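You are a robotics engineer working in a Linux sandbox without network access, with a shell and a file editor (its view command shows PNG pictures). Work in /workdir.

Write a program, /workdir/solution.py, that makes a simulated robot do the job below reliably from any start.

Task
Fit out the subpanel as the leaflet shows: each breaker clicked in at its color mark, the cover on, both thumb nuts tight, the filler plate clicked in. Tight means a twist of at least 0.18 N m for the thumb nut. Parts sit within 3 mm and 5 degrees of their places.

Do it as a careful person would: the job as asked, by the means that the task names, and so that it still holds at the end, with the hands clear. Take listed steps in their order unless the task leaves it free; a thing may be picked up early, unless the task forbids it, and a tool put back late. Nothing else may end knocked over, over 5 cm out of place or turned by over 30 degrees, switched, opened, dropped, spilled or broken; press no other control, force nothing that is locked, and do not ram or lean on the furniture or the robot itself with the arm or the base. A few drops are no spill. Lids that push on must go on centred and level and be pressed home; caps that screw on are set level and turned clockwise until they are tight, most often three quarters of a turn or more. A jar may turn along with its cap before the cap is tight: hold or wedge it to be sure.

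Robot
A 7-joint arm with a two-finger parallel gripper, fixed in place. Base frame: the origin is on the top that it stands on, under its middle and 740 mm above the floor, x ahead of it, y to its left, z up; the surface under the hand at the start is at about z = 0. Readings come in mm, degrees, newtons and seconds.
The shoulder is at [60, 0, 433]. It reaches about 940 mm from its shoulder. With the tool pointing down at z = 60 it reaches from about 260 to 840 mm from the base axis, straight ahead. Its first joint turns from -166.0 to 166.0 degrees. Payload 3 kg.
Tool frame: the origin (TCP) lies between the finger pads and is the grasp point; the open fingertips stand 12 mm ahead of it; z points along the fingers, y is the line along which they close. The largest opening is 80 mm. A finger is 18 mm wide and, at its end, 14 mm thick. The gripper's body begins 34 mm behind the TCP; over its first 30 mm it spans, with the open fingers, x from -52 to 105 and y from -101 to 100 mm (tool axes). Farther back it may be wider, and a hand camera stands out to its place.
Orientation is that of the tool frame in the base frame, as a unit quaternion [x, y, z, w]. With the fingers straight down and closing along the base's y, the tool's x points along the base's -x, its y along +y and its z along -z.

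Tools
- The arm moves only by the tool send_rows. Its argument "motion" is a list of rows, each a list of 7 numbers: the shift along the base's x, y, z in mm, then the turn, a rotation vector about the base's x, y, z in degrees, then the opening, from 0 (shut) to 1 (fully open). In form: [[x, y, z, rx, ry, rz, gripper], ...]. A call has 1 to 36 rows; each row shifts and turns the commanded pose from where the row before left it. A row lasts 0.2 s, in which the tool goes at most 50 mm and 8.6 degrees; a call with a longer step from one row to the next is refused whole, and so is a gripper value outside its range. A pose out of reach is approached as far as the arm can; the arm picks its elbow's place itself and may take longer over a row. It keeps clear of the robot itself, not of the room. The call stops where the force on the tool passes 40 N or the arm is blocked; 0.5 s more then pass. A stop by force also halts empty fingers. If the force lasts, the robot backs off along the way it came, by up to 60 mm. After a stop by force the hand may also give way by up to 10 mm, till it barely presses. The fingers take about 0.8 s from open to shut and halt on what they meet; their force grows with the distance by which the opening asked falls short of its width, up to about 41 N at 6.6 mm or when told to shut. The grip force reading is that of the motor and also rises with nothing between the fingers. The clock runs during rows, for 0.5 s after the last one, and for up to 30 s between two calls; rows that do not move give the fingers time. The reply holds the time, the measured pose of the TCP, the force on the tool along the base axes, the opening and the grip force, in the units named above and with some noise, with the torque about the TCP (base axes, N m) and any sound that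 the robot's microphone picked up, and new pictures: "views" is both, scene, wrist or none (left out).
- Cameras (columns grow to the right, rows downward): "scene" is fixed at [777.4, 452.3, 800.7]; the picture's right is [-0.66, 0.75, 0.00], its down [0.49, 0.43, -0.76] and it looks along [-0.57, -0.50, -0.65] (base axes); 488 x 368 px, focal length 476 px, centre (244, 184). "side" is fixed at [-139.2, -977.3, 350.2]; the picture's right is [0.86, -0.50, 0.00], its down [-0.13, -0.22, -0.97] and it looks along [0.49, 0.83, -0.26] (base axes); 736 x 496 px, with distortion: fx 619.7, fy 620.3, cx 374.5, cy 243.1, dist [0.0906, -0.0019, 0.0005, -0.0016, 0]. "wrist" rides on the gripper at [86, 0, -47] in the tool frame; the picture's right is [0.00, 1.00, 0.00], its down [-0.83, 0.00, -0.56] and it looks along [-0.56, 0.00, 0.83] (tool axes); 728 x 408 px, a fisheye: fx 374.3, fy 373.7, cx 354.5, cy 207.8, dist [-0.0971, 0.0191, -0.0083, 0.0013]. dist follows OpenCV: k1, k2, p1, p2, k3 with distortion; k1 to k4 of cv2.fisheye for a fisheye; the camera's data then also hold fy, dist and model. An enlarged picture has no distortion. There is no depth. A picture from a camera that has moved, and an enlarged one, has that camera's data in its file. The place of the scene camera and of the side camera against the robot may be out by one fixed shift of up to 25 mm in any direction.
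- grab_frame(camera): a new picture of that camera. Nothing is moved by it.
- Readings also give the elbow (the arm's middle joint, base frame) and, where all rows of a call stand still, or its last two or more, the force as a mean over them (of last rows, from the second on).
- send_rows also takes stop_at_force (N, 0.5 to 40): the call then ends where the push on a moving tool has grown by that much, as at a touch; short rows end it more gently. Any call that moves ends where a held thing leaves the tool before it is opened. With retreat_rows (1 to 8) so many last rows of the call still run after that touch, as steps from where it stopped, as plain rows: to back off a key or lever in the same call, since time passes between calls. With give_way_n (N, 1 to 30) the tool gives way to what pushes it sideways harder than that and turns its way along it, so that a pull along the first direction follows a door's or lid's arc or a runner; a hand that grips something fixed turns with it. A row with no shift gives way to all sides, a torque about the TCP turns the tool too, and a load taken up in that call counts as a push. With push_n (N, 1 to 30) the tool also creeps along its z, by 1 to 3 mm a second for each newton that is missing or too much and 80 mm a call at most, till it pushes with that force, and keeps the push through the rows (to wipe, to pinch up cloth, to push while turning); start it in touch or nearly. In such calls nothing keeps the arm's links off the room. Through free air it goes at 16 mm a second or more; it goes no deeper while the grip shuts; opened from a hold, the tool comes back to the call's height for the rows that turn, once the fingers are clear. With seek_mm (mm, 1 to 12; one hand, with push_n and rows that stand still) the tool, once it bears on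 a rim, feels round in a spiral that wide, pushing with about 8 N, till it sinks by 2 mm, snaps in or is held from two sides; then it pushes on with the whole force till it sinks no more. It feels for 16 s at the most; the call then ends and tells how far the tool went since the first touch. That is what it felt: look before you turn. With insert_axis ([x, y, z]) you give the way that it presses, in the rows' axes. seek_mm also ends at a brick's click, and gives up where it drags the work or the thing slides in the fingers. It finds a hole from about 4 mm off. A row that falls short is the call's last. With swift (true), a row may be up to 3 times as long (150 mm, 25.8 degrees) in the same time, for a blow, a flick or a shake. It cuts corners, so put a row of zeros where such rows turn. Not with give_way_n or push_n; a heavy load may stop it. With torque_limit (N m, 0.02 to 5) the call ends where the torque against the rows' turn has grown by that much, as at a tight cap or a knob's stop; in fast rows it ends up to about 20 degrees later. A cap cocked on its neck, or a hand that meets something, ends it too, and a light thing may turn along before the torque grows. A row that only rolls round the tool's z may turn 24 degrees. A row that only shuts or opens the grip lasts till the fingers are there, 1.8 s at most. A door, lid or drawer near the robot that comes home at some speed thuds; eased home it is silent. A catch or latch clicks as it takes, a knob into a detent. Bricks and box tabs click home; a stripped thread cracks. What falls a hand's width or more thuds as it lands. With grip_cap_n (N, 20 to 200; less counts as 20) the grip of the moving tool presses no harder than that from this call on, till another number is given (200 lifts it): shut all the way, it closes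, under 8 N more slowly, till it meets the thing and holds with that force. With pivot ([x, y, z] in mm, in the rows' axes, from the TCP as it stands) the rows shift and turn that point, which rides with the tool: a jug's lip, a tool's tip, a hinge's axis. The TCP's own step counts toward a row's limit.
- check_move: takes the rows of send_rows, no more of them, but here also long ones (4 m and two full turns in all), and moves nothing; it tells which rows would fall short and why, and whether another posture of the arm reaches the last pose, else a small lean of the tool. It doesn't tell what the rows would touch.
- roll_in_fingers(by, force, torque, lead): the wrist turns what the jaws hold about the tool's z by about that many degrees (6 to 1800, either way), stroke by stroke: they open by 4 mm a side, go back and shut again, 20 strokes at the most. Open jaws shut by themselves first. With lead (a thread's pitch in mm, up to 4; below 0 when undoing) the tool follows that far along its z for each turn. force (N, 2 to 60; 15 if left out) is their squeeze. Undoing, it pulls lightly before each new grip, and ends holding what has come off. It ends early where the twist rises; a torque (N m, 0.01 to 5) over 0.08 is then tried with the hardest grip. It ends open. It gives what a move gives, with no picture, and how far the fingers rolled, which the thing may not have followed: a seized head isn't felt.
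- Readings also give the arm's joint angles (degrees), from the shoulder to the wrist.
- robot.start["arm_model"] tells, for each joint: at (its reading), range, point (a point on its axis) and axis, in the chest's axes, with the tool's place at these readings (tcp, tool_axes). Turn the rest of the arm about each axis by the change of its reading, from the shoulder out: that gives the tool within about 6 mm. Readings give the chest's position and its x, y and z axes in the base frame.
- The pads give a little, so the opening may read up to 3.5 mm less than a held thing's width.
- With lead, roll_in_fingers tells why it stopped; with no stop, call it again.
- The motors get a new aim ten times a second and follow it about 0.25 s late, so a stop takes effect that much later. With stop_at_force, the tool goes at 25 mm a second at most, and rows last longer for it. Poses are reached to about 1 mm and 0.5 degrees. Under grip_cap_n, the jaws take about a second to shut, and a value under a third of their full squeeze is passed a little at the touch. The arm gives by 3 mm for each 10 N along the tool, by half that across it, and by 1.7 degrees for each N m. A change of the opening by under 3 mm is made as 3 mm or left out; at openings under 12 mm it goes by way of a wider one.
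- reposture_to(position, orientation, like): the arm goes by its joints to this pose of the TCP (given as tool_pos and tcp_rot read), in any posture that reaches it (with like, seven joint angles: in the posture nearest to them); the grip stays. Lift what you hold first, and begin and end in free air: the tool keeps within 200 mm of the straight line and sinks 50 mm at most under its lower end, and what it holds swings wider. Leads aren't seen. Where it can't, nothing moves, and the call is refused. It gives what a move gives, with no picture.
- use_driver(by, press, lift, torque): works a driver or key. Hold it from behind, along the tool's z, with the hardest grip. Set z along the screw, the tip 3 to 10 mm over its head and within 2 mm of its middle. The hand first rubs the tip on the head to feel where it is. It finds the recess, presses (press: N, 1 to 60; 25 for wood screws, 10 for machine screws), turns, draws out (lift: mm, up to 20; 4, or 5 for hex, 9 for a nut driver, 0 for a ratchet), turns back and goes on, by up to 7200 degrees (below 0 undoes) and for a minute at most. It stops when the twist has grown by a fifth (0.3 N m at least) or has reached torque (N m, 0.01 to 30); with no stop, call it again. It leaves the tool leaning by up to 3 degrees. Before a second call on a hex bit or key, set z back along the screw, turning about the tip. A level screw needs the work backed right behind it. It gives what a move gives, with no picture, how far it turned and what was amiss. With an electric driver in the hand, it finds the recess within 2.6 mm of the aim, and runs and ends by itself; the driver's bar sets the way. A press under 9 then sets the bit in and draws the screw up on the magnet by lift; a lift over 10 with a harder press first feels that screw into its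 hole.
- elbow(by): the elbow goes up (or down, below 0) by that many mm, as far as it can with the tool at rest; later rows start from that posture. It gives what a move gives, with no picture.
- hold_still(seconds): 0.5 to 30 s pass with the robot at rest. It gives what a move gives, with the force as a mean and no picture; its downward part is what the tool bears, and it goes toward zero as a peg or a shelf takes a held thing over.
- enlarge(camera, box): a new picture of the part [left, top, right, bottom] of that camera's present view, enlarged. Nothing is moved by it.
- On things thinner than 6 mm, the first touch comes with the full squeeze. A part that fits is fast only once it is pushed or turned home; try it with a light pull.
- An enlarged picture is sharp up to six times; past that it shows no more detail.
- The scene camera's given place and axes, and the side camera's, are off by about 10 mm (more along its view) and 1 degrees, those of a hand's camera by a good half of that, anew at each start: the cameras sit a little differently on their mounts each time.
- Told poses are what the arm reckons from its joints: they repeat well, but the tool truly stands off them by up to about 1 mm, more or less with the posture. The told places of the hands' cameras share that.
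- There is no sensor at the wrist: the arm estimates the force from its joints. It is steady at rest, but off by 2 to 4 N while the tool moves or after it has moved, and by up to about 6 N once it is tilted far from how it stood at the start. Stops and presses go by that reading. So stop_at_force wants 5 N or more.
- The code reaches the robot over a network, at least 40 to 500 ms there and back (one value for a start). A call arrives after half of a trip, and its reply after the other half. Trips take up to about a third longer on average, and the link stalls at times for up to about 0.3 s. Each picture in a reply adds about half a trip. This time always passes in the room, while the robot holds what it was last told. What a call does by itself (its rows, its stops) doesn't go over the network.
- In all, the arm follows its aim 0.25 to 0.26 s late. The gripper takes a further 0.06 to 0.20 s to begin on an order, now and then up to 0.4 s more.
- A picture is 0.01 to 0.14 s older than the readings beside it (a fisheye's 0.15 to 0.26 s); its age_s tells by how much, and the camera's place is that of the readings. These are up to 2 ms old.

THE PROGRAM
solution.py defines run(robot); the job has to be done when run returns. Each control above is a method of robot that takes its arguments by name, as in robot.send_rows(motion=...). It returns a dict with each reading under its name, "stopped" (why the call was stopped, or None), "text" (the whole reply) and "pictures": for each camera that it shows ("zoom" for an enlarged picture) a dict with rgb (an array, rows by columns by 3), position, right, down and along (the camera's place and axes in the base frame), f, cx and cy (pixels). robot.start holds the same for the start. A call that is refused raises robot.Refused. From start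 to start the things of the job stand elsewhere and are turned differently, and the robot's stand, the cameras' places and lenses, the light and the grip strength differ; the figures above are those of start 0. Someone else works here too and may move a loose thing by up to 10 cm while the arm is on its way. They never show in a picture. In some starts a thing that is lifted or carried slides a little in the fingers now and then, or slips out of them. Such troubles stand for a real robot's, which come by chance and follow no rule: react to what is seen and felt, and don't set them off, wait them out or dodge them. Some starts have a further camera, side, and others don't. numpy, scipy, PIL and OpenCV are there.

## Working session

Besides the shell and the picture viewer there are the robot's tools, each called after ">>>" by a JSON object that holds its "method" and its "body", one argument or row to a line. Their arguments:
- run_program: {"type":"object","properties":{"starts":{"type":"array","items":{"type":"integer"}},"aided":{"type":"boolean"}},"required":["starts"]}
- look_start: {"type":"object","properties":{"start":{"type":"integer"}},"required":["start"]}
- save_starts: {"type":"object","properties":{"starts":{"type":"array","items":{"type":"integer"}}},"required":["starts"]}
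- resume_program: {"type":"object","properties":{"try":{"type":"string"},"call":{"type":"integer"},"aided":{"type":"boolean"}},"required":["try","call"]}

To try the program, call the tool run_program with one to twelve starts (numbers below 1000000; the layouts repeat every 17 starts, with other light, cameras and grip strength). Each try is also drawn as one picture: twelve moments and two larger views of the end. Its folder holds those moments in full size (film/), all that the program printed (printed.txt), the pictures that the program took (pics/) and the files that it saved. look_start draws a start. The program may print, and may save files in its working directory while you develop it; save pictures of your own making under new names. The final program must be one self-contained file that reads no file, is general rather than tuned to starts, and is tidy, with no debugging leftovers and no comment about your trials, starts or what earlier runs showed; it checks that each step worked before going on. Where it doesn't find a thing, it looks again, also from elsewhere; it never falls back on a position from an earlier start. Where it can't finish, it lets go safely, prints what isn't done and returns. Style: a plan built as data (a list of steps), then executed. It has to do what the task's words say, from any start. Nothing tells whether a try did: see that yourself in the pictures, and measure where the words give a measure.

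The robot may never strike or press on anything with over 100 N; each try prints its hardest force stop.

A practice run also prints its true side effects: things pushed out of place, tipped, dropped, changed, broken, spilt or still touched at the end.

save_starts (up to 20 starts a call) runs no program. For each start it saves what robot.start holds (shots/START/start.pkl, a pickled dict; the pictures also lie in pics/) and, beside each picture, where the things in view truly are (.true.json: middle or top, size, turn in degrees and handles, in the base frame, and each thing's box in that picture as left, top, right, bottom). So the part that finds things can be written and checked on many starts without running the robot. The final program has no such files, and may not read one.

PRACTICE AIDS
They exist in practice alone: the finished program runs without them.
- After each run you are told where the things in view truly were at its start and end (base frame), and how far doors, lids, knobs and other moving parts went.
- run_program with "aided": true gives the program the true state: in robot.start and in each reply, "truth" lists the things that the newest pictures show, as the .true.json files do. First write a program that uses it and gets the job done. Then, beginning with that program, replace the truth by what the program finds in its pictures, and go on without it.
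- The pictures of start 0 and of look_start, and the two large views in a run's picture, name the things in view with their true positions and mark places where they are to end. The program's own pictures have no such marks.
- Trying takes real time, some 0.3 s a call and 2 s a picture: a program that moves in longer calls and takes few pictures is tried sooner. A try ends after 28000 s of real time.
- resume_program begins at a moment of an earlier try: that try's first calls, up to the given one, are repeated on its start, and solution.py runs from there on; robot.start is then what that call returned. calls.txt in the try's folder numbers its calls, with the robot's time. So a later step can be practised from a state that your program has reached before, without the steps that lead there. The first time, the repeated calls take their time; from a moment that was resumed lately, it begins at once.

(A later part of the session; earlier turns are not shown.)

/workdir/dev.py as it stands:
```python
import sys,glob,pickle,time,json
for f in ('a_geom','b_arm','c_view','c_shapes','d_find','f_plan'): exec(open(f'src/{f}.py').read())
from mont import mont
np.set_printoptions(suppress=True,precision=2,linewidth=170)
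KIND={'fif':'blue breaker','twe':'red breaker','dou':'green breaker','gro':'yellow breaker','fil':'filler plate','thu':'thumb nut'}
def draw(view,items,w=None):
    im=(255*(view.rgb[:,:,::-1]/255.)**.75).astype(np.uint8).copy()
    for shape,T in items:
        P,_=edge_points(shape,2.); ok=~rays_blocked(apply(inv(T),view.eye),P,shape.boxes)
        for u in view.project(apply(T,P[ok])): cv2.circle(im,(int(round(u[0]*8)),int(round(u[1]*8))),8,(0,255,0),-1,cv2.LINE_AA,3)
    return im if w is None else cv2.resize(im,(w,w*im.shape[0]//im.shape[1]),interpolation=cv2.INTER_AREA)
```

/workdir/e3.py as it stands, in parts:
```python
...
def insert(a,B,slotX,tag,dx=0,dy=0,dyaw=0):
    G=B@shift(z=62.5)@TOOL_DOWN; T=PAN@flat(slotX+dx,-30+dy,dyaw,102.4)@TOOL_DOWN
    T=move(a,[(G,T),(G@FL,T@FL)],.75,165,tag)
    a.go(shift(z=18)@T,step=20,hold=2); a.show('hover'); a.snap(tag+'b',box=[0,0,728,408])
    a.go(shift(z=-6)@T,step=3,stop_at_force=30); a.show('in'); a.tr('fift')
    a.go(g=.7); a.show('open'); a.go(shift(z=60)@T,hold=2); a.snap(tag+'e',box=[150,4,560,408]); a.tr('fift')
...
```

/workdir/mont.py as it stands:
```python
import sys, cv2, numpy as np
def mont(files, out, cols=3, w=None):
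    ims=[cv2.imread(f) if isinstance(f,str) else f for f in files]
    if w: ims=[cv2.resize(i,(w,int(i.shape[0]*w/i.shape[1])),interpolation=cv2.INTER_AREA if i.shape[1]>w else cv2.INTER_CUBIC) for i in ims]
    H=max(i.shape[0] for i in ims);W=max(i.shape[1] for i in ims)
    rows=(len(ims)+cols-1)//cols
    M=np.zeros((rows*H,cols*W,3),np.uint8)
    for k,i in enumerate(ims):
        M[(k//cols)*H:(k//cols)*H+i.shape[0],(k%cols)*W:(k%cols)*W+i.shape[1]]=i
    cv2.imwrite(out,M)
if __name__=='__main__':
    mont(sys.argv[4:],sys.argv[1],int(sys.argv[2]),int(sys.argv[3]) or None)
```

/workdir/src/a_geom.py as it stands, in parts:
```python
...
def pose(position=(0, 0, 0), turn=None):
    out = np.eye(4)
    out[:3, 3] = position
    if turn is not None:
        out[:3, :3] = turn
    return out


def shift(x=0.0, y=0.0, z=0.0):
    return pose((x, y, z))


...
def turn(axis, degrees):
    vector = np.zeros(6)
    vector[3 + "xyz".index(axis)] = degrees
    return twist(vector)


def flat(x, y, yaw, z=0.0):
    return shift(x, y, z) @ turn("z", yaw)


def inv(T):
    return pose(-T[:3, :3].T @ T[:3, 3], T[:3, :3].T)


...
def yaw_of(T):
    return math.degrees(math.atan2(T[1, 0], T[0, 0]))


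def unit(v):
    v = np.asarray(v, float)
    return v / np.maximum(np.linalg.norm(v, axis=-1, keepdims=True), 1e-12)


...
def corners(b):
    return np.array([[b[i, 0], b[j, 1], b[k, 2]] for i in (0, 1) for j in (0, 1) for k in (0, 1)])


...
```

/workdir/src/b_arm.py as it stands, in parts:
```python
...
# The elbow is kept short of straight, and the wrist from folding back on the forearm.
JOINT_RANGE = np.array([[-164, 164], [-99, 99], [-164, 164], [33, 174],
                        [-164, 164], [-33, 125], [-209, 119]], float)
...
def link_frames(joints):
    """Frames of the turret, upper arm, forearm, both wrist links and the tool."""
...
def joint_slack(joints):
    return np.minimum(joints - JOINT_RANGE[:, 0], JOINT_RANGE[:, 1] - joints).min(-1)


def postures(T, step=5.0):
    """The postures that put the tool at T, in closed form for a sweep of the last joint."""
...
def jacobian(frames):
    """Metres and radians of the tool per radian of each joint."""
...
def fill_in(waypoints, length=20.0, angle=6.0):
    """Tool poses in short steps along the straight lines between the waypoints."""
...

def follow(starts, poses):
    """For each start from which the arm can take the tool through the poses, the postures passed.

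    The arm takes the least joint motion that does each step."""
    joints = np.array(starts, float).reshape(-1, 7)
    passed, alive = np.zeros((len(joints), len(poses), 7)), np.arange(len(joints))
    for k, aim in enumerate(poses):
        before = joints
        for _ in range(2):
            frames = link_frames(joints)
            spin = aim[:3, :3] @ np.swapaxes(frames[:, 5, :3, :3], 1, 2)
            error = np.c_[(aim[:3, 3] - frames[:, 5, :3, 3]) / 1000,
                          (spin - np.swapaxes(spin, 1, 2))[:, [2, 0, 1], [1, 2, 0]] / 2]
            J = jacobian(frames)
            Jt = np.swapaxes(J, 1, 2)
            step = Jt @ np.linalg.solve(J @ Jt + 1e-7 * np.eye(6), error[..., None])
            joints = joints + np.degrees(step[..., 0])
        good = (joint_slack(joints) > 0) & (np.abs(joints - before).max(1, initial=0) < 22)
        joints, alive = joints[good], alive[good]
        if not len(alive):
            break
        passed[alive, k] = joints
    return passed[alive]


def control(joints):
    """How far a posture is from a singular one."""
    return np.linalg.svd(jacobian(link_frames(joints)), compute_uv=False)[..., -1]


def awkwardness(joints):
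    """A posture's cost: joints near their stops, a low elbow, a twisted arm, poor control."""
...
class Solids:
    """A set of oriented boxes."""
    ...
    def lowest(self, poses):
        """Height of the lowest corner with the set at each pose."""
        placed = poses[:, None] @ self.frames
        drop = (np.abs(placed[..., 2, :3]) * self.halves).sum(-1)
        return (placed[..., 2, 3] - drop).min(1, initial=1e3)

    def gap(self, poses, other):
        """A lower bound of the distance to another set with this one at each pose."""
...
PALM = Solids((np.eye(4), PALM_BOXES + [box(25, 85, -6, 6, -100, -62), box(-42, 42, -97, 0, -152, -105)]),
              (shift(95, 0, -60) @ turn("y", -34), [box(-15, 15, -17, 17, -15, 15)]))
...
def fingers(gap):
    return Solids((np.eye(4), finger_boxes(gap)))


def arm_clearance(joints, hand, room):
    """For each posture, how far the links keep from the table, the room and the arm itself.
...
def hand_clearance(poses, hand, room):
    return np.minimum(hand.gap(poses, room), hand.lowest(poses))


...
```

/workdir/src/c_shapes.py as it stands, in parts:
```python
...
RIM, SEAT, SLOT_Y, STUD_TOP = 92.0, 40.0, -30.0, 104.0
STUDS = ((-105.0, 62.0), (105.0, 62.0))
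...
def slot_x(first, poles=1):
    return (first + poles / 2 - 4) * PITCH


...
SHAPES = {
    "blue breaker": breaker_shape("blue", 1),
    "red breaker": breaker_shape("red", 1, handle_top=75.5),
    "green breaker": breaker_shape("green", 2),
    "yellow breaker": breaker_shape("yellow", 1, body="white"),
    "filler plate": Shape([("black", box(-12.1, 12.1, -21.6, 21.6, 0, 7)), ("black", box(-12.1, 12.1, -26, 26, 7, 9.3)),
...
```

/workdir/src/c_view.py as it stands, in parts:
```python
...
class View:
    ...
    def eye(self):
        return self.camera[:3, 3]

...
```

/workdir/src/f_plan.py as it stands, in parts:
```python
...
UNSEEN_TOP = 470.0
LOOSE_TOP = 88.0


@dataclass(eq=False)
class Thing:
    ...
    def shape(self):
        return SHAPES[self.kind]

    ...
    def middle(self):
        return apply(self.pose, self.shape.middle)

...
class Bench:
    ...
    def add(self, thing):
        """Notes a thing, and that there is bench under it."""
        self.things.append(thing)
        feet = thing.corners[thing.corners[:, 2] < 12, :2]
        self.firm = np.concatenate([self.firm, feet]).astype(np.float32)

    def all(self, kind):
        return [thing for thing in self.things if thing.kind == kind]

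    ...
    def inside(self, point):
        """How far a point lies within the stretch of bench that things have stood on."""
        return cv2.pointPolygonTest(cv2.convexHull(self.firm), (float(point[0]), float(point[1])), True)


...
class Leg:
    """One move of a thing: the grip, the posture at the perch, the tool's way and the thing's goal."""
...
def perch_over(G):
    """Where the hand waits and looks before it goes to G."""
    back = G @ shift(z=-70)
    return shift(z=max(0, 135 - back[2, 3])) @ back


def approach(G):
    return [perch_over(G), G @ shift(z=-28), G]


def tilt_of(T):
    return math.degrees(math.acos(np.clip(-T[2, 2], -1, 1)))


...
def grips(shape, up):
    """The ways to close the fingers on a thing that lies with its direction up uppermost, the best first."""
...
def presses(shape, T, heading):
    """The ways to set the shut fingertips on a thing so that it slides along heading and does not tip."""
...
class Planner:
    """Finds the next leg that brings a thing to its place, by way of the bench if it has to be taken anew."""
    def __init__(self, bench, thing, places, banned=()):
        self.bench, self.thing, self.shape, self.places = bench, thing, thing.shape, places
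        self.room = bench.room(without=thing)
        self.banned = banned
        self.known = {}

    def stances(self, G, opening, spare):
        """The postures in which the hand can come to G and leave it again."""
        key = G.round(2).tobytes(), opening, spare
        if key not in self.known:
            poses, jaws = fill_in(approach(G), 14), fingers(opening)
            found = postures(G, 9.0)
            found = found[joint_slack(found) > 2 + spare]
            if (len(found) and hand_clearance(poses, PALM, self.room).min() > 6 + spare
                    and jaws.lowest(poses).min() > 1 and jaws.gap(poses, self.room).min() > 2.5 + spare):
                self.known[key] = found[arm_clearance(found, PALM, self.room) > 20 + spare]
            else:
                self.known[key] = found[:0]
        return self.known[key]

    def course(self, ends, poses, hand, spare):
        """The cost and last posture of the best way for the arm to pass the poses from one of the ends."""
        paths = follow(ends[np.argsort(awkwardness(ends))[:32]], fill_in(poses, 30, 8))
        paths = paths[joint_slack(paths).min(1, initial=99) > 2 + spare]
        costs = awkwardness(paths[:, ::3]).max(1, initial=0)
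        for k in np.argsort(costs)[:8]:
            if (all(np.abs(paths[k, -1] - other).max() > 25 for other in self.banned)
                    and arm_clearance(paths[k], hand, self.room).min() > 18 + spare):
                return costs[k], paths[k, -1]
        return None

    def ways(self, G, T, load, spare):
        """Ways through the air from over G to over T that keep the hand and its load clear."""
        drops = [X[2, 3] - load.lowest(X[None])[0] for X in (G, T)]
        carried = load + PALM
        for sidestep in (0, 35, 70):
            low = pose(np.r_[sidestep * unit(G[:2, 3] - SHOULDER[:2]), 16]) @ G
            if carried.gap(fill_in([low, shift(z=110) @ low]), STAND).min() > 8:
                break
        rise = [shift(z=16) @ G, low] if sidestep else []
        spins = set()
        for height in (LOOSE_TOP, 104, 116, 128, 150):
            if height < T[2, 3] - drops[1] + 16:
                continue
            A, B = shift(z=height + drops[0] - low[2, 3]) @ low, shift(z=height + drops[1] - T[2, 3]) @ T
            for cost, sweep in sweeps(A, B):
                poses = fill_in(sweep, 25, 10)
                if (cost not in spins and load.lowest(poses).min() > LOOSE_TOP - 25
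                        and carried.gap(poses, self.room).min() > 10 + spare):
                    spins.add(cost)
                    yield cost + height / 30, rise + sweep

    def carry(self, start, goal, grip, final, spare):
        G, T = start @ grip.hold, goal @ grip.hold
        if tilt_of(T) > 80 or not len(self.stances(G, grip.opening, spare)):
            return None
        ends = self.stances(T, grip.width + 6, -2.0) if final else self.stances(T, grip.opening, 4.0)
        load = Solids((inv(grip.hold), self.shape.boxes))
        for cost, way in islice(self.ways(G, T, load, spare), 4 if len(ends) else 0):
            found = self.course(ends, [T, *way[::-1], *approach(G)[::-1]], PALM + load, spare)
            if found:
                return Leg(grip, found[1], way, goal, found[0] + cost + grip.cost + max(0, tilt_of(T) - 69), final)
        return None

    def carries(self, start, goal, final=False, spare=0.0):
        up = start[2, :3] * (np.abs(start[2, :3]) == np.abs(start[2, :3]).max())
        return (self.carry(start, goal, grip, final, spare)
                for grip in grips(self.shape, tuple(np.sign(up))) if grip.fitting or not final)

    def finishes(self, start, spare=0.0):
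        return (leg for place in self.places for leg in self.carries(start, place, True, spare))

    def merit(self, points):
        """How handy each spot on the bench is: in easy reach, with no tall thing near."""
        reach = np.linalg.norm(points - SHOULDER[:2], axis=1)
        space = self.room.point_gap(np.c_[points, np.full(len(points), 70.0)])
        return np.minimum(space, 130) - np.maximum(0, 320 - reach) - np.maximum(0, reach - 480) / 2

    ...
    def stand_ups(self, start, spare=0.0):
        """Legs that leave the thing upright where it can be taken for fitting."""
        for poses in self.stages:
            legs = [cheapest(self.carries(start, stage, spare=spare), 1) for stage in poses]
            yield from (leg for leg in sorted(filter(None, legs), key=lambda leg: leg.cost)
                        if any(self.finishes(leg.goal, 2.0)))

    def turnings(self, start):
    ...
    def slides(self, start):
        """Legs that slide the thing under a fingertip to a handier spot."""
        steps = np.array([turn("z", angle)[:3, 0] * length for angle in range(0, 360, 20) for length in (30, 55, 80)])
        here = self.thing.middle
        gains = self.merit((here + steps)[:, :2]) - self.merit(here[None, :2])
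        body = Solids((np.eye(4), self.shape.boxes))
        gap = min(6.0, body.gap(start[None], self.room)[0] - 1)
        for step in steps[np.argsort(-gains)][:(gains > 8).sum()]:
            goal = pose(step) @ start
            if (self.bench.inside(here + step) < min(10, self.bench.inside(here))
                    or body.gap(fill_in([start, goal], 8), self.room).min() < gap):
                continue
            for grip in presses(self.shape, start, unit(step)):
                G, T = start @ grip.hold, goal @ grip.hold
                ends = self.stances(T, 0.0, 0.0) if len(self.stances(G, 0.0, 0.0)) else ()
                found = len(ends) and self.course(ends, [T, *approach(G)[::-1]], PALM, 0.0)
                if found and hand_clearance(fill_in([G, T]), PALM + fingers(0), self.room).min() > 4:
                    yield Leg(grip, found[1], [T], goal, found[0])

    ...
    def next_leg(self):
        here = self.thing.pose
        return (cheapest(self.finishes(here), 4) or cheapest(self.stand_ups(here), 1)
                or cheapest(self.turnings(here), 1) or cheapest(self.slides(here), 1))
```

>>> {"method": "run_program", "body": {
  "starts": [0],
  "aided": true
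}}

```text
start 0: the program ran to its end; ended at 67 s after 48 calls; force stops 0; side effects: none; picture: runs/018_start0/film.png
truly, at the start (base frame, mm): subpanel cover middle [279.0, 275.0, 13.0], turned -91.0 degrees; fifteen-amp breaker middle [137.0, -273.0, 37.0], turned -75.0 degrees; twenty-amp breaker middle [247.0, -337.0, 12.0], turned -93.0 degrees; double breaker middle [411.0, -265.0, 37.0], turned -87.0 degrees; twenty-amp breaker middle [375.0, -375.0, 12.0], turned 164.0 degrees; fifteen-amp breaker middle [493.0, -396.0, 12.0], turned -10.0 degrees; ground fault breaker middle [183.0, -428.0, 37.0], turned -80.0 degrees; thumb nut middle [127.0, -514.0, 8.0], turned 18.0 degrees; thumb nut middle [377.0, -587.0, 8.0], turned 95.0 degrees; filler plate middle [233.0, -579.0, 13.0], turned 115.0 degrees
truly, at the end (base frame, mm): subpanel cover middle [279.0, 275.0, 13.0], turned -91.0 degrees; fifteen-amp breaker middle [137.0, -273.0, 37.0], turned -75.0 degrees; twenty-amp breaker middle [247.0, -337.0, 12.0], turned -93.0 degrees; double breaker middle [411.0, -265.0, 37.0], turned -87.0 degrees; twenty-amp breaker middle [375.0, -375.0, 12.0], turned 164.0 degrees; fifteen-amp breaker middle [493.0, -396.0, 12.0], turned -10.0 degrees; ground fault breaker middle [183.0, -428.0, 37.0], turned -80.0 degrees; thumb nut middle [127.0, -514.0, 8.0], turned 18.0 degrees; thumb nut middle [377.0, -587.0, 8.0], turned 95.0 degrees; filler plate middle [233.0, -579.0, 13.0], turned 115.0 degrees; subpanel leaflet middle [572.0, -111.0, 133.0], turned -89.0 degrees
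```

```bash
cd /workdir && cut -c1-420 runs/018_start0/log.txt
```

```text
START [-69.9   0.6  -0.9 164.8  -0.2  14.7  -0.6]
  check: ['would fall short: row 7, 8 (row 7: joint 4 at its end (1 is at the shoulder); short by 43.0 mm and 3.0 degrees; another posture of the arm reaches the last pose)'] ['would fall short']
   [-64.9  -1.3   3.4 167.7  -0.2  13.8  11.3] True pred [-65.2  -1.4   3.8 167.8   0.4  13.6  10.7] 4.5 []
   [-59.9  -3.3   8.2 170.5   1.5  13.   21.8] True pred [-60.1  -3.4   8.6 170.6   2.3  12.8  21.2] 5.7 []
   [-54.3  -5.6  13.2 173.3   5.5  12.3  31. ] True pred [-54.4  -5.5  13.5 173.3   6.1  12.1  30.5] 6.9 []
   [-82.4 -11.6  62.1 173.8  42.   15.4  18. ] True pred None 8.5 []
   [-81.4 -21.7  77.8 173.7  63.8  24.   16.4] True pred None 9.7 []
   [-73.7 -62.9  93.3 173.8  90.1  62.8  18.2] True pred None 11.2 []
   [-73.7 -62.8  93.2 173.8  90.1  62.8  18.2] False pred None 11.9 ['out of reach, approached as far as the arm can: row 1 (row 1: joint 4 at its end (1 is at the shoulder); short by 22.0 mm and 1.0 degrees)']
START [-66.1   0.6  -4.5 165.    1.1  14.3  -1.6]
  check: ['would fall short: row 7, 8 (row 7: joint 4 at its end (1 is at the shoulder); short by 43.0 mm and 19.0 degrees; another posture of the arm reaches the last pose)'] ['would fall short']
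   [-61.   -1.3  -0.4 167.9   0.4  13.3 -11.9] True pred [-61.5  -1.4  -0.  167.8  -0.   13.6 -11.5] 17.9 []
   [-54.9  -3.3   3.  170.7   0.8  12.5 -22.9] True pred [-55.4  -3.4   3.5 170.6   0.9  12.8 -22.8] 19.3 []
   [-47.8  -5.5   5.6 173.5   1.9  11.7 -33.9] True pred [-47.9  -5.4   5.9 173.4   2.7  12.  -34.7] 20.6 []
   [-82.6 -11.7  62.2 173.7  41.3  15.8 -71.2] True pred None 22.4 []
   [-81.2 -21.3  77.7 173.7  63.4  23.3 -95.8] True pred None 23.8 []
   [ -73.4  -63.    93.4  173.7   90.1   62.8 -116.5] True pred None 25.4 []
   [ -73.5  -63.    93.4  173.7   90.1   62.7 -116.9] False pred None 26.3 ['out of reach, approached as far as the arm can: row 1 (row 1: joint 4 at its end (1 is at the shoulder); short by 14.0 mm and 6.0 degrees)']
START [ 20.   15.7 -79.5 161.8  45.8  21.6 -82.7]
  check: ['would fall short: row 7, 8 (row 7: joint 4 at its end (1 is at the shoulder); short by 43.0 mm and 8.0 degrees; another posture of the arm reaches the last pose)'] ['would fall short']
   [ 37.1  17.6 -85.2 164.   51.4  22.6 -68.4] True pred [ 36.8  17.7 -84.9 164.   51.8  22.6 -68.7] 34.0 []
   [ 52.3  20.9 -88.8 165.9  58.2  24.8 -54.7] True pred [ 52.2  21.  -88.7 165.9  58.5  24.8 -54.8] 35.2 []
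   [ 66.7  24.9 -91.2 167.9  64.8  27.7 -40.2] True pred [ 66.6  25.  -91.1 167.8  64.8  27.9 -40.3] 36.4 []
   [ 80.5  29.1 -92.8 170.   70.3  30.9 -24.7] True pred [ 80.4  29.2 -92.9 169.9  70.1  31.2 -24.9] 37.6 []
   [ 94.3  33.2 -94.2 172.4  74.7  34.2  -8.7] True pred [ 94.1  33.2 -94.2 172.2  74.4  34.5  -8.4] 38.8 []
   [106.1  62.5 -86.8 173.6  89.6  62.5   5.8] True pred None 40.2 []
   [106.   62.4 -86.8 173.6  89.5  62.5   5.8] False pred None 41.0 ['out of reach, approached as far as the arm can: row 1 (row 1: joint 4 at its end (1 is at the shoulder); short by 22.0 mm and 4.0 degrees)']
START [  17.4  -17.7 -100.3  161.3  -49.9   23.1   84.2]
  check: ['would fall short: row 7, 8 (row 7: joint 4 at its end (1 is at the shoulder); short by 43.0 mm and 4.0 degrees; another posture of the arm reaches the last pose)'] ['would fall short']
   [ 20.1 -15.6 -94.1 164.4 -48.6  21.2  88.6] True pred [ 20.3 -16.1 -94.6 164.3 -49.3  21.4  89. ] 47.1 []
   [ 21.6 -14.7 -87.2 167.2 -48.9  20.   94.3] True pred [ 21.6 -14.7 -87.3 167.2 -48.4  19.8  93.6] 48.3 []
   [ 20.7 -13.2 -77.5 170.4 -46.7  17.8  97.6] True pred [ 22.5 -14.7 -80.1 169.9 -49.7  19.2  99.5] 49.5 []
   [ 20.7 -13.6 -69.5 173.  -48.   17.3 103.5] True pred [ 21.3 -14.  -70.4 172.9 -48.7  17.7 103.8] 50.7 []
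   [ 20.4 -13.9 -67.5 173.8 -48.8  17.2 105. ] False pred None 51.5 ["out of reach, approached as far as the arm can: row 1 (row 1: the arm would meet the robot's body; short by 12.0 mm and 1.0 degrees)"]
START [  30.    60.5  -83.   157.3   83.9   60.3 -123.6]
  check: ['would fall short: row 7, 8 (row 7: joint 4 at its end (1 is at the shoulder); short by 43.0 mm and 12.0 degrees; another posture of the arm reaches the last pose)'] ['would fall short']
   [  42.3   59.6  -83.8  160.1   84.4   59.4 -125.9] True pred [  42.3   59.4  -83.7  160.1   84.4   59.3 -125.8] 59.7 []
   [  54.6   58.   -84.6  162.9   84.7   58.  -127.9] True pred [  54.6   58.6  -84.6  162.8   84.9   58.6 -127.8] 60.9 []
   [  67.3   57.5  -85.6  165.7   85.5   57.5 -129.7] True pred [  67.1   57.2  -85.6  165.6   85.1   57.3 -129.5] 62.0 []
   [  79.9   57.   -86.6  168.5   86.2   57.1 -131.4] True pred [  79.9   56.9  -86.5  168.4   85.9   57.  -131.2] 63.2 []
   [  93.3   56.2  -87.6  171.3   86.6   56.1 -132.3] True pred [  93.    56.6  -87.5  171.2   86.7   56.7 -132.7] 64.4 []
   [ 106.2   62.9  -86.8  173.7   89.7   62.9 -134. ] True pred None 65.7 []
   [ 106.2   62.9  -86.8  173.7   89.7   62.9 -134. ] False pred None 66.5 ['out of reach, approached as far as the arm can: row 1 (row 1: joint 4 at its end (1 is at the shoulder); short by 22.0 mm and 6.0 degrees)']
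```

```bash
cd /workdir && python - <<'EOF'
p='/workdir/src/b_arm.py'; s=open(p).read()
a=s.index("def follow("); b=s.index("def control(")
s=s[:a]+'''def follow(starts, poses):
    """For each start from which the arm can take the tool through the poses, the postures passed.

    The arm takes the least joint motion that does each step, and does without a joint that is at its end."""
    joints = np.array(starts, float).reshape(-1, 7)
    passed, alive = np.zeros((len(joints), len(poses), 7)), np.arange(len(joints))
    for k, aim in enumerate(poses):
        before, free = joints, np.ones(joints.shape, bool)
        for attempt in range(4):
            frames = link_frames(joints)
            spin = aim[:3, :3] @ np.swapaxes(frames[:, 5, :3, :3], 1, 2)
            error = np.c_[(aim[:3, 3] - frames[:, 5, :3, 3]) / 1000,
                          (spin - np.swapaxes(spin, 1, 2))[:, [2, 0, 1], [1, 2, 0]] / 2]
            close = np.abs(error).max(1) < 0.003
            if attempt and close.all():
                break
            J = jacobian(frames) * free[:, None]
            Jt = np.swapaxes(J, 1, 2)
            wanted = joints + np.degrees(Jt @ np.linalg.solve(J @ Jt + 1e-6 * np.eye(6), error[..., None]))[..., 0]
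            joints = np.clip(wanted, *JOINT_RANGE.T)
            free &= joints == wanted
        good = close & (np.abs(joints - before).max(1) < 25)
        joints, alive = joints[good], alive[good]
        if not len(alive):
            break
        passed[alive, k] = joints
    return passed[alive]


'''+s[b:]
s=s.replace("[33, 174]","[33, 173.5]")
open(p,'w').write(s)
p='/workdir/src/f_plan.py'; s=open(p).read()
a=s.index("    def stances("); b=s.index("    def ways(")
s=s[:a]+'''    def stances(self, G, opening, spare):
        """The postures at the perch from which the hand may come to G, if there is room for it there."""
        key = G.round(2).tobytes(), opening, spare
        if key not in self.known:
            poses, jaws = fill_in(approach(G), 14), fingers(opening)
            fits = (len(self.clear_postures(G, spare)) and hand_clearance(poses, PALM, self.room).min() > 6 + spare
                    and jaws.lowest(poses).min() > 1 and jaws.gap(poses, self.room).min() > 2.5 + spare)
            self.known[key] = self.clear_postures(poses[0], spare) if fits else ()
        return self.known[key]

    def clear_postures(self, T, spare):
        found = postures(T, 8.0)
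        found = found[joint_slack(found) > 2 + spare]
        for other in self.banned:
            found = found[np.abs(found - other).max(1) > 25]
        return found[arm_clearance(found, PALM, self.room) > 20 + spare] if len(found) else found

    def course(self, starts, poses, hand, spare):
        """The cost and first posture of the best way for the arm to pass the poses."""
        paths = follow(starts, fill_in(poses, 30, 9))
        paths = paths[joint_slack(paths[:, -1]) > 2 + spare]
        costs = awkwardness(paths[:, ::2]).max(1, initial=0)
        for k in np.argsort(costs)[:8]:
            if arm_clearance(paths[k], hand, self.room).min() > 18 + spare:
                return costs[k], paths[k, 0]
        return None

'''+s[b:]
a=s.index("    def carry("); b=s.index("    def carries(")
s=s[:a]+'''    def carry(self, start, goal, grip, final, spare):
        G, T = start @ grip.hold, goal @ grip.hold
        starts = self.stances(G, grip.opening, spare) if tilt_of(T) < 80 else ()
        if not len(starts) or not (final or len(self.stances(T, grip.opening, 4.0))):
            return None
        load = Solids((inv(grip.hold), self.shape.boxes))
        for cost, way in islice(self.ways(G, T, load, spare), 4):
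            found = self.course(starts, [*approach(G), *way, T], PALM + load, spare)
            if found:
                return Leg(grip, found[1], way, goal, found[0] + cost + grip.cost + max(0, tilt_of(T) - 69), final)
        return None

'''+s[b:]
s=s.replace('''            yield from (leg for leg in sorted(filter(None, legs), key=lambda leg: leg.cost)
                        if any(self.finishes(leg.goal, 2.0)))
''','''            yield from (leg for leg in sorted(filter(None, legs), key=lambda leg: leg.cost) if self.serves(leg.goal))

    def serves(self, stage):
        key = stage.tobytes()
        if key not in self.known:
            self.known[key] = any(self.finishes(stage, 2.0))
        return self.known[key]
''')
s=s.replace('''                ends = self.stances(T, 0.0, 0.0) if len(self.stances(G, 0.0, 0.0)) else ()
                found = len(ends) and self.course(ends, [T, *approach(G)[::-1]], PALM, 0.0)
''','''                starts = self.stances(G, 0.0, 0.0)
                found = len(starts) and len(self.stances(T, 0.0, 0.0)) and self.course(starts, [*approach(G), T], PALM, 0.0)
''')
open(p,'w').write(s)
EOF
cat > t9.py <<'EOF'
exec(open('dev.py').read())
L=pickle.load(open('layouts.pkl','rb'))
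JOB=[('blue breaker',0,1),('red breaker',1,1),('green breaker',2,2),('red breaker',4,1),('blue breaker',5,1),('yellow breaker',6,1),('cover',),('thumb nut',0),('thumb nut',1),('filler plate',)]
def sim(s,items,verbose=True):
    b=Bench()
    for k,T in items: b.add(Thing(k,T))
    P=b.all('panel')[0].pose; out=[]; t00=time.time(); todo=list(JOB); fails=0; bad=[]
    while todo:
        j=todo.pop(0); k=j[0]
        if 'breaker' in k: places=[P@shift(slot_x(j[1],j[2]),SLOT_Y,SEAT)]
        elif k=='cover': places=[P@shift(z=RIM)]
        elif k=='thumb nut': places=[P@shift(*STUDS[j[1]],101)]
        else: places=[P@shift(slot_x(7),SLOT_Y,88)@turn('z',y) for y in (0,180)]
        t0=time.time(); desc=''; done=False
        for n in range(7):
            opts=[(Planner(b,th,places).next_leg(),th) for th in b.all(k) if not th.fitted]
            opts=[o for o in opts if o[0]]
            if not opts: desc+=' NONE'; break
            leg,th=min(opts,key=lambda o:o[0].rank if hasattr(o[0],'rank') else (not o[0].final,o[0].goal[2,2]<.9,o[0].grip.width==0,o[0].cost))
            G=th.pose@leg.grip.hold
            desc+=f' {leg.cost:.0f}:'+('D' if not leg.grip.width else 'F' if leg.final else 'U' if leg.goal[2,2]>.9 else 'H')+(f'{tilt_of(G):.0f}' if not leg.final else '')
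            th.pose=leg.goal
            if leg.final: th.fitted=done=True; break
        out.append(f'{k[0]}{desc} ({time.time()-t0:.0f}s)')
        if not done:
            nb=sum('breaker' in x[0] for x in todo)
            if 'breaker' in k and nb and fails<4: todo.insert(nb,j); fails+=1
            else:
                th=[t for t in b.all(k) if not t.fitted][0]; bad.append((k,th.middle.round(),th.pose[2,2]>.9)); th.pose=places[0]; th.fitted=True
    if verbose or bad: print(s,' | '.join(out),'BAD' if bad else '',bad or '',flush=True)
    return bad
if __name__=='__main__':
    for s in map(int,sys.argv[1:]): sim(s,L[s])
EOF
(OMP_NUM_THREADS=1 timeout 400 python t9.py 0 1 2 3 4 5 6 7 8 > v/p0.txt 2>&1 & OMP_NUM_THREADS=1 timeout 400 python t9.py 9 10 11 12 13 14 15 16 > v/p1.txt 2>&1; wait); cat v/p0.txt v/p1.txt
```

```text
0 b 36:F (1s) | r 23:H0 40:U22 67:F (13s) | g 16:U0 60:F (5s) | r 25:H0 33:U22 65:F (5s) | b 40:U22 54:F (5s) | y 11:U0 59:F (1s) | c 34:F (0s) | t 30:F (1s) | t 31:F (0s) | f 54:F (1s)  
1 b 31:H0 29:U22 63:F (16s) | r 17:U0 84:F (8s) | g 13:U0 67:F (1s) | r 44:U13 52:F (1s) | b 24:H0 32:U22 49:F (2s) | y 36:U22 36:F (1s) | c 26:F (0s) | t 28:F (0s) | t 37:F (0s) | f 53:F (0s)  
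2 b 50:U13 41:F (1s) | r 25:F (1s) | g 14:D0 NONE (1s) | r 40:H0 38:U22 12:F (2s) | b 41:H35 35:U22 13:F (2s) | y 46:U13 16:F (1s) | g 15:D0 22:H0 37:U22 19:F (2s) | c 49:F (0s) | t 31:F (0s) | t 63:U22 17:F (1s) | f 63:D38 48:F (0s)  
3 b 19:U0 46:F (3s) | r 19:U0 82:F (3s) | g 38:H13 36:U13 89:F (4s) | r 41:U13 73:F (1s) | b 25:H0 30:U27 47:F (2s) | y 37:U27 37:F (1s) | c 31:F (0s) | t 32:F (0s) | t 46:F (0s) | f 26:F (0s)  
4 b 42:U13 33:F (2s) | r 33:U22 39:F (6s) | g 36:U27 51:F (4s) | r 40:H0 41:U13 51:F (3s) | b 13:D38 27:H0 41:U13 51:F (3s) | y 39:U13 47:F (1s) | c 28:F (0s) | t 15:F (0s) | t 28:F (0s) | f 18:U0 34:F (1s)  
5 b 33:H13 37:U22 13:F (3s) | r 17:F (0s) | g 14:D0 13:D0 22:H0 38:U22 13:F (2s) | r 22:F (0s) | b 100:D38 39:H0 37:U22 13:F (2s) | y 34:U22 13:F (1s) | c 18:F (0s) | t 51:U13 15:F (1s) | t 64:U27 16:F (0s) | f 48:U13 16:F (3s)  
6 b 41:H13 48:U13 27:F (5s) | r 46:F (0s) | g 48:H0 46:U13 36:F (2s) | r 20:F (0s) | b 57:H0 37:U22 25:F (2s) | y 18:F (0s) | c NONE (170s) | t 22:F (0s) | t 30:F (0s) | f 71:U27 20:F (1s) BAD [('cover', array([243., 105.,  12.]), np.True_)]
7 b 44:U13 30:F (12s) | r 19:U0 38:F (7s) | g 39:H0 39:U22 38:F (2s) | r 31:U13 35:F (1s) | b 27:H0 41:U22 40:F (3s) | y 28:H0 41:U22 30:F (3s) | c 27:F (0s) | t 20:F (0s) | t 24:F (0s) | f 22:F (0s)  
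8 b 31:U22 59:F (2s) | r 37:U22 54:F (5s) | g 35:U13 42:F (1s) | r 31:U22 49:F (1s) | b 53:U13 48:F (1s) | y 34:U22 36:F (1s) | c 25:F (0s) | t 25:F (0s) | t 31:F (0s) | f 48:F (0s)  
9 b 39:U22 38:F (2s) | r 28:F (1s) | g 18:F (0s) | r 47:U13 24:F (1s) | b 47:H0 45:U13 22:F (2s) | y 33:U13 14:F (1s) | c NONE (284s) | t 36:F (0s) | t 54:U13 20:F (0s) | f 26:F (0s) BAD [('cover', array([247.,  59.,  12.]), np.True_)]
```

```bash
cd /workdir && cat > t12.py <<'EOF'
exec(open('dev.py').read())
L=pickle.load(open('layouts.pkl','rb'))
for s in (6,9,10):
  b=Bench()
  for k,T in L[s]: b.add(Thing(k,T))
  P=b.all('panel')[0].pose
  th=b.all('cover')[0]
  p=Planner(b,th,[P@shift(z=RIM)])
  for gg in grips(th.shape,(0,0,1)):
    if gg.fitting:
        T=p.places[0]@gg.hold; G=th.pose@gg.hold; load=Solids((inv(gg.hold),th.shape.boxes))
        e=p.stances(G,24,0.); print(s,G[:3,3],T[:3,3],len(e),len(p.clear_postures(G,0)),hand_clearance(fill_in(approach(G)),PALM,p.room).min())
        for cost,way in islice(p.ways(G,T,load,0),4 if len(e) else 0):
            paths=follow(e,fill_in([*approach(G),*way,T],30,8))
            print('   ',round(cost,1),len(way),way[-1][2,3],len(paths),max([arm_clearance(q,PALM+load,p.room).min() for q in paths],default=0),max([arm_clearance(q,PALM,p.room).min() for q in paths],default=0))
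EOF
OMP_NUM_THREADS=1 timeout 100 python t12.py
```

```text
6 [270.   105.47  17.  ] [ 337. -250.  109.] 35 31 14.45309816212125
    6.6 11 133.0 12 7.911499801562485 62.07239238480125
    10.6 11 133.0 12 7.911499801562485 62.07239238480125
    9.0 11 145.0 12 7.911499801562485 62.07239238480125
6 [270.   105.47  17.  ] [ 337. -250.  109.] 35 30 14.45309816212125
    6.6 11 133.0 11 7.91149980156257 62.07589459938558
    10.6 11 133.0 11 7.91149980156257 62.07589459938558
    9.0 11 145.0 7 7.911499801562542 62.07589459938558
9 [273.85  61.82  17.  ] [ 330. -295.  109.] 27 32 16.071425127446332
    6.2 11 133.0 16 15.240107502851018 49.12534377014563
    8.2 11 133.0 16 15.240107502851018 49.12534377014563
    10.2 11 133.0 16 15.240107502851018 49.12534377014563
9 [273.85  61.82  17.  ] [ 330. -295.  109.] 21 28 16.071425127446332
    6.2 11 133.0 9 15.24010750285116 49.0307255884009
    8.2 11 133.0 9 15.24010750285116 49.0307255884009
    10.2 11 133.0 9 15.24010750285116 49.0307255884009
10 [252.67 310.78  17.  ] [331.84 -55.5  109.  ] 29 43 45.588914735029476
    7.1 11 133.0 12 66.06027194474245 95.54490781204623
    9.1 11 133.0 12 58.23814688243871 95.54490781204623
    18.2 11 167.0 0 0 0
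    12.2 11 167.0 0 0 0
10 [252.67 310.78  17.  ] [331.84 -55.5  109.  ] 33 44 45.588914735029476
    7.1 11 133.0 21 66.06160241410109 87.847640993781
    9.1 11 133.0 21 58.23814690802803 95.54481772737518
    18.2 11 167.0 0 0 0
    12.2 11 167.0 4 -15.070501789423318 -15.070501789423318
```

```bash
cd /workdir && python - <<'EOF'
p='/workdir/src/f_plan.py'; s=open(p).read()
a=s.index("    def course("); b=s.index("    def ways(")
s=s[:a]+'''    def course(self, starts, G, way, load, spare):
        """The cost and first posture of the best way for the arm to come to G and go on from there."""
        coming, going = fill_in(approach(G), 30, 9), fill_in([G, *way], 30, 9)
        paths = follow(starts, np.concatenate([coming, going[1:]]))
        paths = paths[joint_slack(paths[:, -1]) > 2 + spare]
        costs = awkwardness(paths[:, ::2]).max(1, initial=0)
        self.effort += 1
        for k in np.argsort(costs)[:8]:
            if (arm_clearance(paths[k, len(coming) - 1:], PALM + load, self.room).min() > 18 + spare
                    and arm_clearance(paths[k, :len(coming)], PALM, self.room).min() > 18 + spare):
                return costs[k], paths[k, 0]
        return None

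'''+s[b:]
s=s.replace("self.course(starts, [*approach(G), *way, T], PALM + load, spare)","self.course(starts, G, [*way, T], load, spare)")
s=s.replace("self.course(starts, [*approach(G), T], PALM, 0.0)","self.course(starts, G, [T], Solids(), 0.0)")
s=s.replace("starts = self.stances(G, grip.opening, spare) if tilt_of(T) < 80 else ()","starts = self.stances(G, grip.opening, spare) if tilt_of(T) < 80 and self.effort < MOST_EFFORT else ()")
s=s.replace("        self.known = {}\n","        self.known, self.effort = {}, 0\n")
s=s.replace("LOOSE_TOP = 88.0\n","LOOSE_TOP = 88.0\nMOST_EFFORT = 900\n")
open(p,'w').write(s)
EOF
(OMP_NUM_THREADS=1 timeout 400 python t9.py 6 9 10 11 12 > v/p0.txt 2>&1 & OMP_NUM_THREADS=1 timeout 400 python t9.py 13 14 15 16 > v/p1.txt 2>&1; wait); cat v/p0.txt v/p1.txt
```

```text
6 b 41:H13 48:U13 27:F (7s) | r 46:F (0s) | g 48:H0 46:U13 36:F (2s) | r 20:F (0s) | b 57:H0 37:U22 25:F (3s) | y 18:F (0s) | c 35:F (0s) | t 22:F (0s) | t 30:F (0s) | f 71:U27 20:F (1s)  
9 b 39:U22 38:F (3s) | r 28:F (1s) | g 18:F (0s) | r 47:U13 24:F (1s) | b 47:H0 45:U13 22:F (2s) | y 33:U13 14:F (1s) | c 41:F (0s) | t 36:F (1s) | t 54:U13 20:F (0s) | f 26:F (0s)  
13 b 48:U13 37:F (4s) | r 47:U13 34:F (3s) | g 42:H0 45:U13 34:F (3s) | r 31:H0 42:U13 34:F (2s) | b 18:H0 41:U13 13:F (2s) | y 57:U13 15:F (1s) | c 17:F (0s) | t 59:U13 15:F (2s) | t 69:U35 17:F (1s) | f 47:U13 16:F (1s)  
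14 b 32:U22 35:F (2s) | r 48:U22 26:F (4s) | g NONE (0s) | r 35:H0 34:U27 13:F (3s) | b 58:U13 15:F (1s) | y 20:H0 34:U27 14:F (3s) | g 14:D0 33:H0 35:U27 15:F (4s) | c 26:F (0s) | t 65:F (1s) | t 56:U13 21:F (0s) | f 27:F (0s)  
15 b 38:F (1s) | r 27:F (0s) | g 34:H0 76:U43 17:F (3s) | r 18:F (0s) | b 34:U22 14:F (1s) | y 32:U22 18:F (1s) | c NONE (9s) | t 38:F (1s) | t 57:U13 16:F (1s) | f 55:U22 17:F (4s) BAD [('cover', array([ 16., 302.,  12.]), np.True_)]
16 b 28:H13 39:U22 55:F (13s) | r 61:F (1s) | g 31:H0 38:U13 47:F (2s) | r 36:U13 28:F (1s) | b 30:H0 45:U13 24:F (3s) | y 48:U13 24:F (1s) | c 31:F (0s) | t 30:F (1s) | t 55:U13 21:F (0s) | f 30:F (0s)  
```

```bash
cd /workdir && cat > t12.py <<'EOF'
exec(open('dev.py').read())
L=pickle.load(open('layouts.pkl','rb'))
for s in (15,):
  b=Bench()
  for k,T in L[s]: b.add(Thing(k,T))
  P=b.all('panel')[0].pose
  th=b.all('cover')[0]; print(th.corners[::2],yaw_of(th.pose),yaw_of(P),P[:3,3])
  p=Planner(b,th,[P@shift(z=RIM)])
  for gg in grips(th.shape,(0,0,1)):
    if gg.fitting:
        T=p.places[0]@gg.hold; G=th.pose@gg.hold; load=Solids((inv(gg.hold),th.shape.boxes))
        e=p.stances(G,24,0.); print(s,G[:3,3],T[:3,3],len(e),len(p.clear_postures(G,0)),hand_clearance(fill_in(approach(G)),PALM,p.room).min())
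        for cost,way in islice(p.ways(G,T,load,0),4 if len(e) else 0):
            paths=follow(e,fill_in([*approach(G),*way,T],30,8))
            print('   ',round(cost,1),len(way),way[-1][2,3],len(paths),max([arm_clearance(q,PALM+load,p.room).min() for q in paths],default=0),max([arm_clearance(q,PALM,p.room).min() for q in paths],default=0))
for s in (10,):
  b=Bench()
  for k,T in L[s]: b.add(Thing(k,T))
  P=b.all('panel')[0].pose; print(P)
  for k in range(8):
    T=P@shift(slot_x(k),SLOT_Y,SEAT)@grips(SHAPES['red breaker'],(0,0,1))[0].hold
    print(k,T[:3,3],[len(postures(shift(z=z)@T)) for z in (0,40,88)],[np.abs(postures(shift(z=z)@T)[:,4]).min() for z in (0,40,88)])
EOF
OMP_NUM_THREADS=1 timeout 100 python t12.py; OMP_NUM_THREADS=1 timeout 200 python t9.py 11 12
```

```text
[[-104.59  176.37    0.  ]
 [-131.4   394.73    0.  ]
 [ 163.4   209.27    0.  ]
 [ 136.59  427.63    0.  ]] 7.0 0.0 [345. 255.   0.]
15 [ 12.71 328.8   17.  ] [345. 282. 109.] 0 32 2.666673486294769
15 [ 12.71 328.8   17.  ] [345. 282. 109.] 0 35 2.666673486294769
[[  0.03   1.     0.   304.85]
 [ -1.     0.03   0.   -56.36]
 [  0.     0.     1.     0.  ]
 [  0.     0.     0.     1.  ]]
0 [272.03  31.54 102.4 ] [62, 51, 48] [np.float64(113.51504369450981), np.float64(82.39069513755061), np.float64(113.02351380717067)]
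1 [272.84   6.15 102.4 ] [57, 38, 52] [np.float64(113.7573596986208), np.float64(98.47165182146585), np.float64(110.48496694375308)]
2 [273.65 -19.24 102.4 ] [55, 42, 50] [np.float64(113.45540948185607), np.float64(82.35578964437082), np.float64(112.2818416665769)]
3 [274.46 -44.63 102.4 ] [52, 52, 50] [np.float64(112.56656687793469), np.float64(84.20446793682675), np.float64(112.11599083167289)]
4 [275.27 -70.01 102.4 ] [60, 58, 48] [np.float64(55.00999481022632), np.float64(82.65585542485223), np.float64(113.78480638087387)]
5 [276.08 -95.4  102.4 ] [68, 52, 46] [np.float64(51.30661771874537), np.float64(77.28031284528561), np.float64(113.03333061273446)]
6 [ 276.89 -120.79  102.4 ] [71, 69, 41] [np.float64(40.50407456452288), np.float64(64.90393975152753), np.float64(116.68461169606104)]
7 [ 277.7  -146.17  102.4 ] [87, 68, 39] [np.float64(16.135433934088468), np.float64(52.20052893081265), np.float64(74.05088589027218)]
11 b 34:U27 17:F (3s) | r 26:F (1s) | g 41:U13 16:F (1s) | r 39:U13 16:F (1s) | b 48:U43 17:F (2s) | y 40:U13 15:F (1s) | c 18:F (0s) | t 28:F (0s) | t 42:U13 16:F (0s) | f 46:F (0s)  
12 b 53:F (3s) | r 39:U13 70:F (4s) | g 40:U13 66:F (1s) | r 41:U22 70:F (2s) | b 24:H0 37:U22 62:F (3s) | y 28:U22 61:F (1s) | c 25:F (0s) | t 27:F (0s) | t 27:F (0s) | f 49:F (1s)  
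```

```bash
cd /workdir && cat > t12.py <<'EOF'
exec(open('dev.py').read())
L=pickle.load(open('layouts.pkl','rb'))
b=Bench()
for k,T in L[15]: b.add(Thing(k,T))
P=b.all('panel')[0].pose
th=b.all('cover')[0]; p=Planner(b,th,[P@shift(z=RIM)])
body=Solids((np.eye(4),th.shape.boxes)); print('gap',body.gap(th.pose[None],p.room), b.inside(th.middle),p.merit(th.middle[None,:2]))
for a in range(0,360,40):
    st=turn('z',a)[:3,0]*55; print(a,p.merit((th.middle+st)[None,:2]),body.gap(fill_in([th.pose,pose(st)@th.pose],8),p.room).min(),len(list(presses(th.shape,th.pose,unit(st)))))
b=Bench()
for k,T in L[10]: b.add(Thing(k,T))
P=b.all('panel')[0].pose
th=b.all('blue breaker')[0]
for slot in (0,1,4,6):
  p=Planner(b,th,[P@shift(slot_x(slot),SLOT_Y,SEAT)])
  for gg in grips(th.shape,(0,0,1)):
    if gg.fitting:
      T=p.places[0]@gg.hold; load=Solids((inv(gg.hold),th.shape.boxes))
      for z in (65,88):
        e=postures(T); up=follow(e,fill_in([T,shift(z=z)@T],10)); print(slot,z,len(e),len(up),np.round(np.sort(joint_slack(up).min(1))[::-1][:8]),up[np.argmax(joint_slack(up).min(1)),-1] if len(up) else '')
      for xy in ((175,-330),(300,-400)):
        o=[]
        for yaw in range(0,360,30):
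            G=flat(*xy,yaw)@gg.hold; e=p.clear_postures(perch_over(G),0); n=0
            for cost,way in islice(p.ways(G,T,load,0),4):
                n=max(n,len(follow(e,fill_in([*approach(G),*way,T],30,9))))
            o.append(n)
        print('    ',xy,len(e),np.sum(np.abs(e[:,4])>100),o)
EOF
OMP_NUM_THREADS=1 timeout 300 python t12.py
```

```text
gap [-2.35] 110.00000707919104 [67.19]
0 [64.2] -4.012743150764749 120
40 [117.35] -22.290174901755208 120
80 [130.] -18.17564960469298 120
120 [129.63] -2.3502787318213336 120
160 [100.81] -2.3502787318213336 120
200 [42.11] -2.3502787318213336 120
240 [-21.4] -2.3502787318213336 120
280 [-41.95] -2.3502787318213336 120
320 [-6.7] -3.0 120
0 65 62 17 [13. 13. 12. 12. 12. 11. 10.  9.] [  37.89   11.03  -40.13  159.88 -148.39  -13.61 -124.44]
0 88 62 16 [10.  9.  9.  8.  4.  4.  1.  0.] [  67.48   10.12  -69.48  160.4  -148.84  -18.55 -123.36]
     (175, -330) 44 23 [6, 7, 14, 11, 10, 6, 6, 6, 6, 6, 5, 6]
     (300, -400) 20 0 [0, 0, 0, 0, 0, 0, 0, 0, 0, 0, 0, 0]
0 65 56 11 [13. 12. 11. 10.  8.  6.  4.  4.] [  37.89   11.03  -40.13  159.88 -148.39  -13.61   55.56]
0 88 56 10 [10.  8.  4.  0.  0.  0.  0.  0.] [  67.48   10.12  -69.48  160.4  -148.84  -18.55   56.64]
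     (175, -330) 35 21 [11, 10, 9, 7, 6, 7, 6, 7, 9, 11, 10, 9]
     (300, -400) 12 0 [0, 0, 0, 0, 0, 0, 0, 0, 0, 0, 0, 0]
1 65 57 17 [13. 13. 12. 12. 11. 10. 10. 10.] [-26.01  10.72  37.82 159.8  150.47 -13.38 -51.65]
1 88 57 17 [11. 10.  8.  7.  6.  5.  2.  2.] [-54.28   8.98  65.28 160.05 152.79 -18.06 -55.06]
     (175, -330) 44 23 [6, 7, 14, 9, 8, 6, 5, 6, 6, 6, 5, 6]
     (300, -400) 20 0 [0, 0, 0, 0, 0, 0, 0, 0, 0, 0, 0, 0]
1 65 53 11 [13. 12. 10. 10.  7.  7.  3.  1.] [  29.82   10.76  -38.49  159.88 -149.92  -13.41   50.6 ]
1 88 53 11 [10.  7.  6.  2.  0.  0.  0.  0.] [  58.62    9.23  -66.61  160.2  -151.8   -18.15   53.45]
     (175, -330) 35 21 [11, 9, 8, 5, 6, 5, 6, 7, 9, 11, 10, 9]
     (300, -400) 12 0 [0, 0, 0, 0, 0, 0, 0, 0, 0, 0, 0, 0]
4 65 60 20 [15. 15. 14. 14. 13. 13. 12. 12.] [-47.73  12.46  40.2  157.92 146.99 -14.81 -67.9 ]
4 88 60 20 [12. 12. 11. 11.  9.  8.  8.  7.] [  32.49   10.33  -59.59  157.74 -151.83  -19.12 -145.36]
     (175, -330) 44 23 [6, 8, 15, 14, 10, 8, 8, 7, 8, 7, 5, 6]
     (300, -400) 20 0 [0, 0, 0, 0, 0, 0, 0, 0, 0, 0, 0, 0]
4 65 70 18 [15. 14. 13. 12. 10.  8.  7.  6.] [  12.7    12.57  -41.51  158.12 -145.84  -14.88   26.79]
4 88 70 18 [12. 11.  8.  8.  4.  1.  1.  0.] [  32.49   10.33  -59.59  157.74 -151.83  -19.12   34.64]
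     (175, -330) 35 21 [11, 11, 9, 7, 7, 7, 6, 8, 10, 11, 10, 9]
     (300, -400) 12 0 [0, 0, 0, 0, 0, 0, 0, 0, 0, 0, 0, 0]
6 65 71 45 [16. 16. 16. 16. 15. 15. 15. 14.] [  -0.74   14.86  -37.85  153.86 -147.18  -16.88 -161.17]
6 88 71 27 [12. 12. 12. 12. 11. 11.  9.  9.] [  13.87   12.38  -51.36  153.7  -151.84  -20.78 -155.24]
     (175, -330) 44 23 [9, 8, 16, 15, 17, 11, 14, 12, 15, 10, 10, 13]
     (300, -400) 20 0 [7, 3, 4, 7, 5, 1, 2, 4, 6, 4, 3, 5]
6 65 78 44 [16. 16. 15. 15. 13. 13. 12. 11.] [  -0.74   14.86  -37.85  153.86 -147.18  -16.88   18.83]
6 88 78 21 [12. 12. 11. 10.  9.  7.  6.  6.] [  13.87   12.38  -51.36  153.7  -151.84  -20.78   24.76]
     (175, -330) 35 21 [10, 9, 11, 9, 11, 18, 18, 17, 19, 17, 14, 11]
     (300, -400) 12 0 [2, 6, 13, 10, 9, 11, 13, 9, 9, 9, 8, 2]
```

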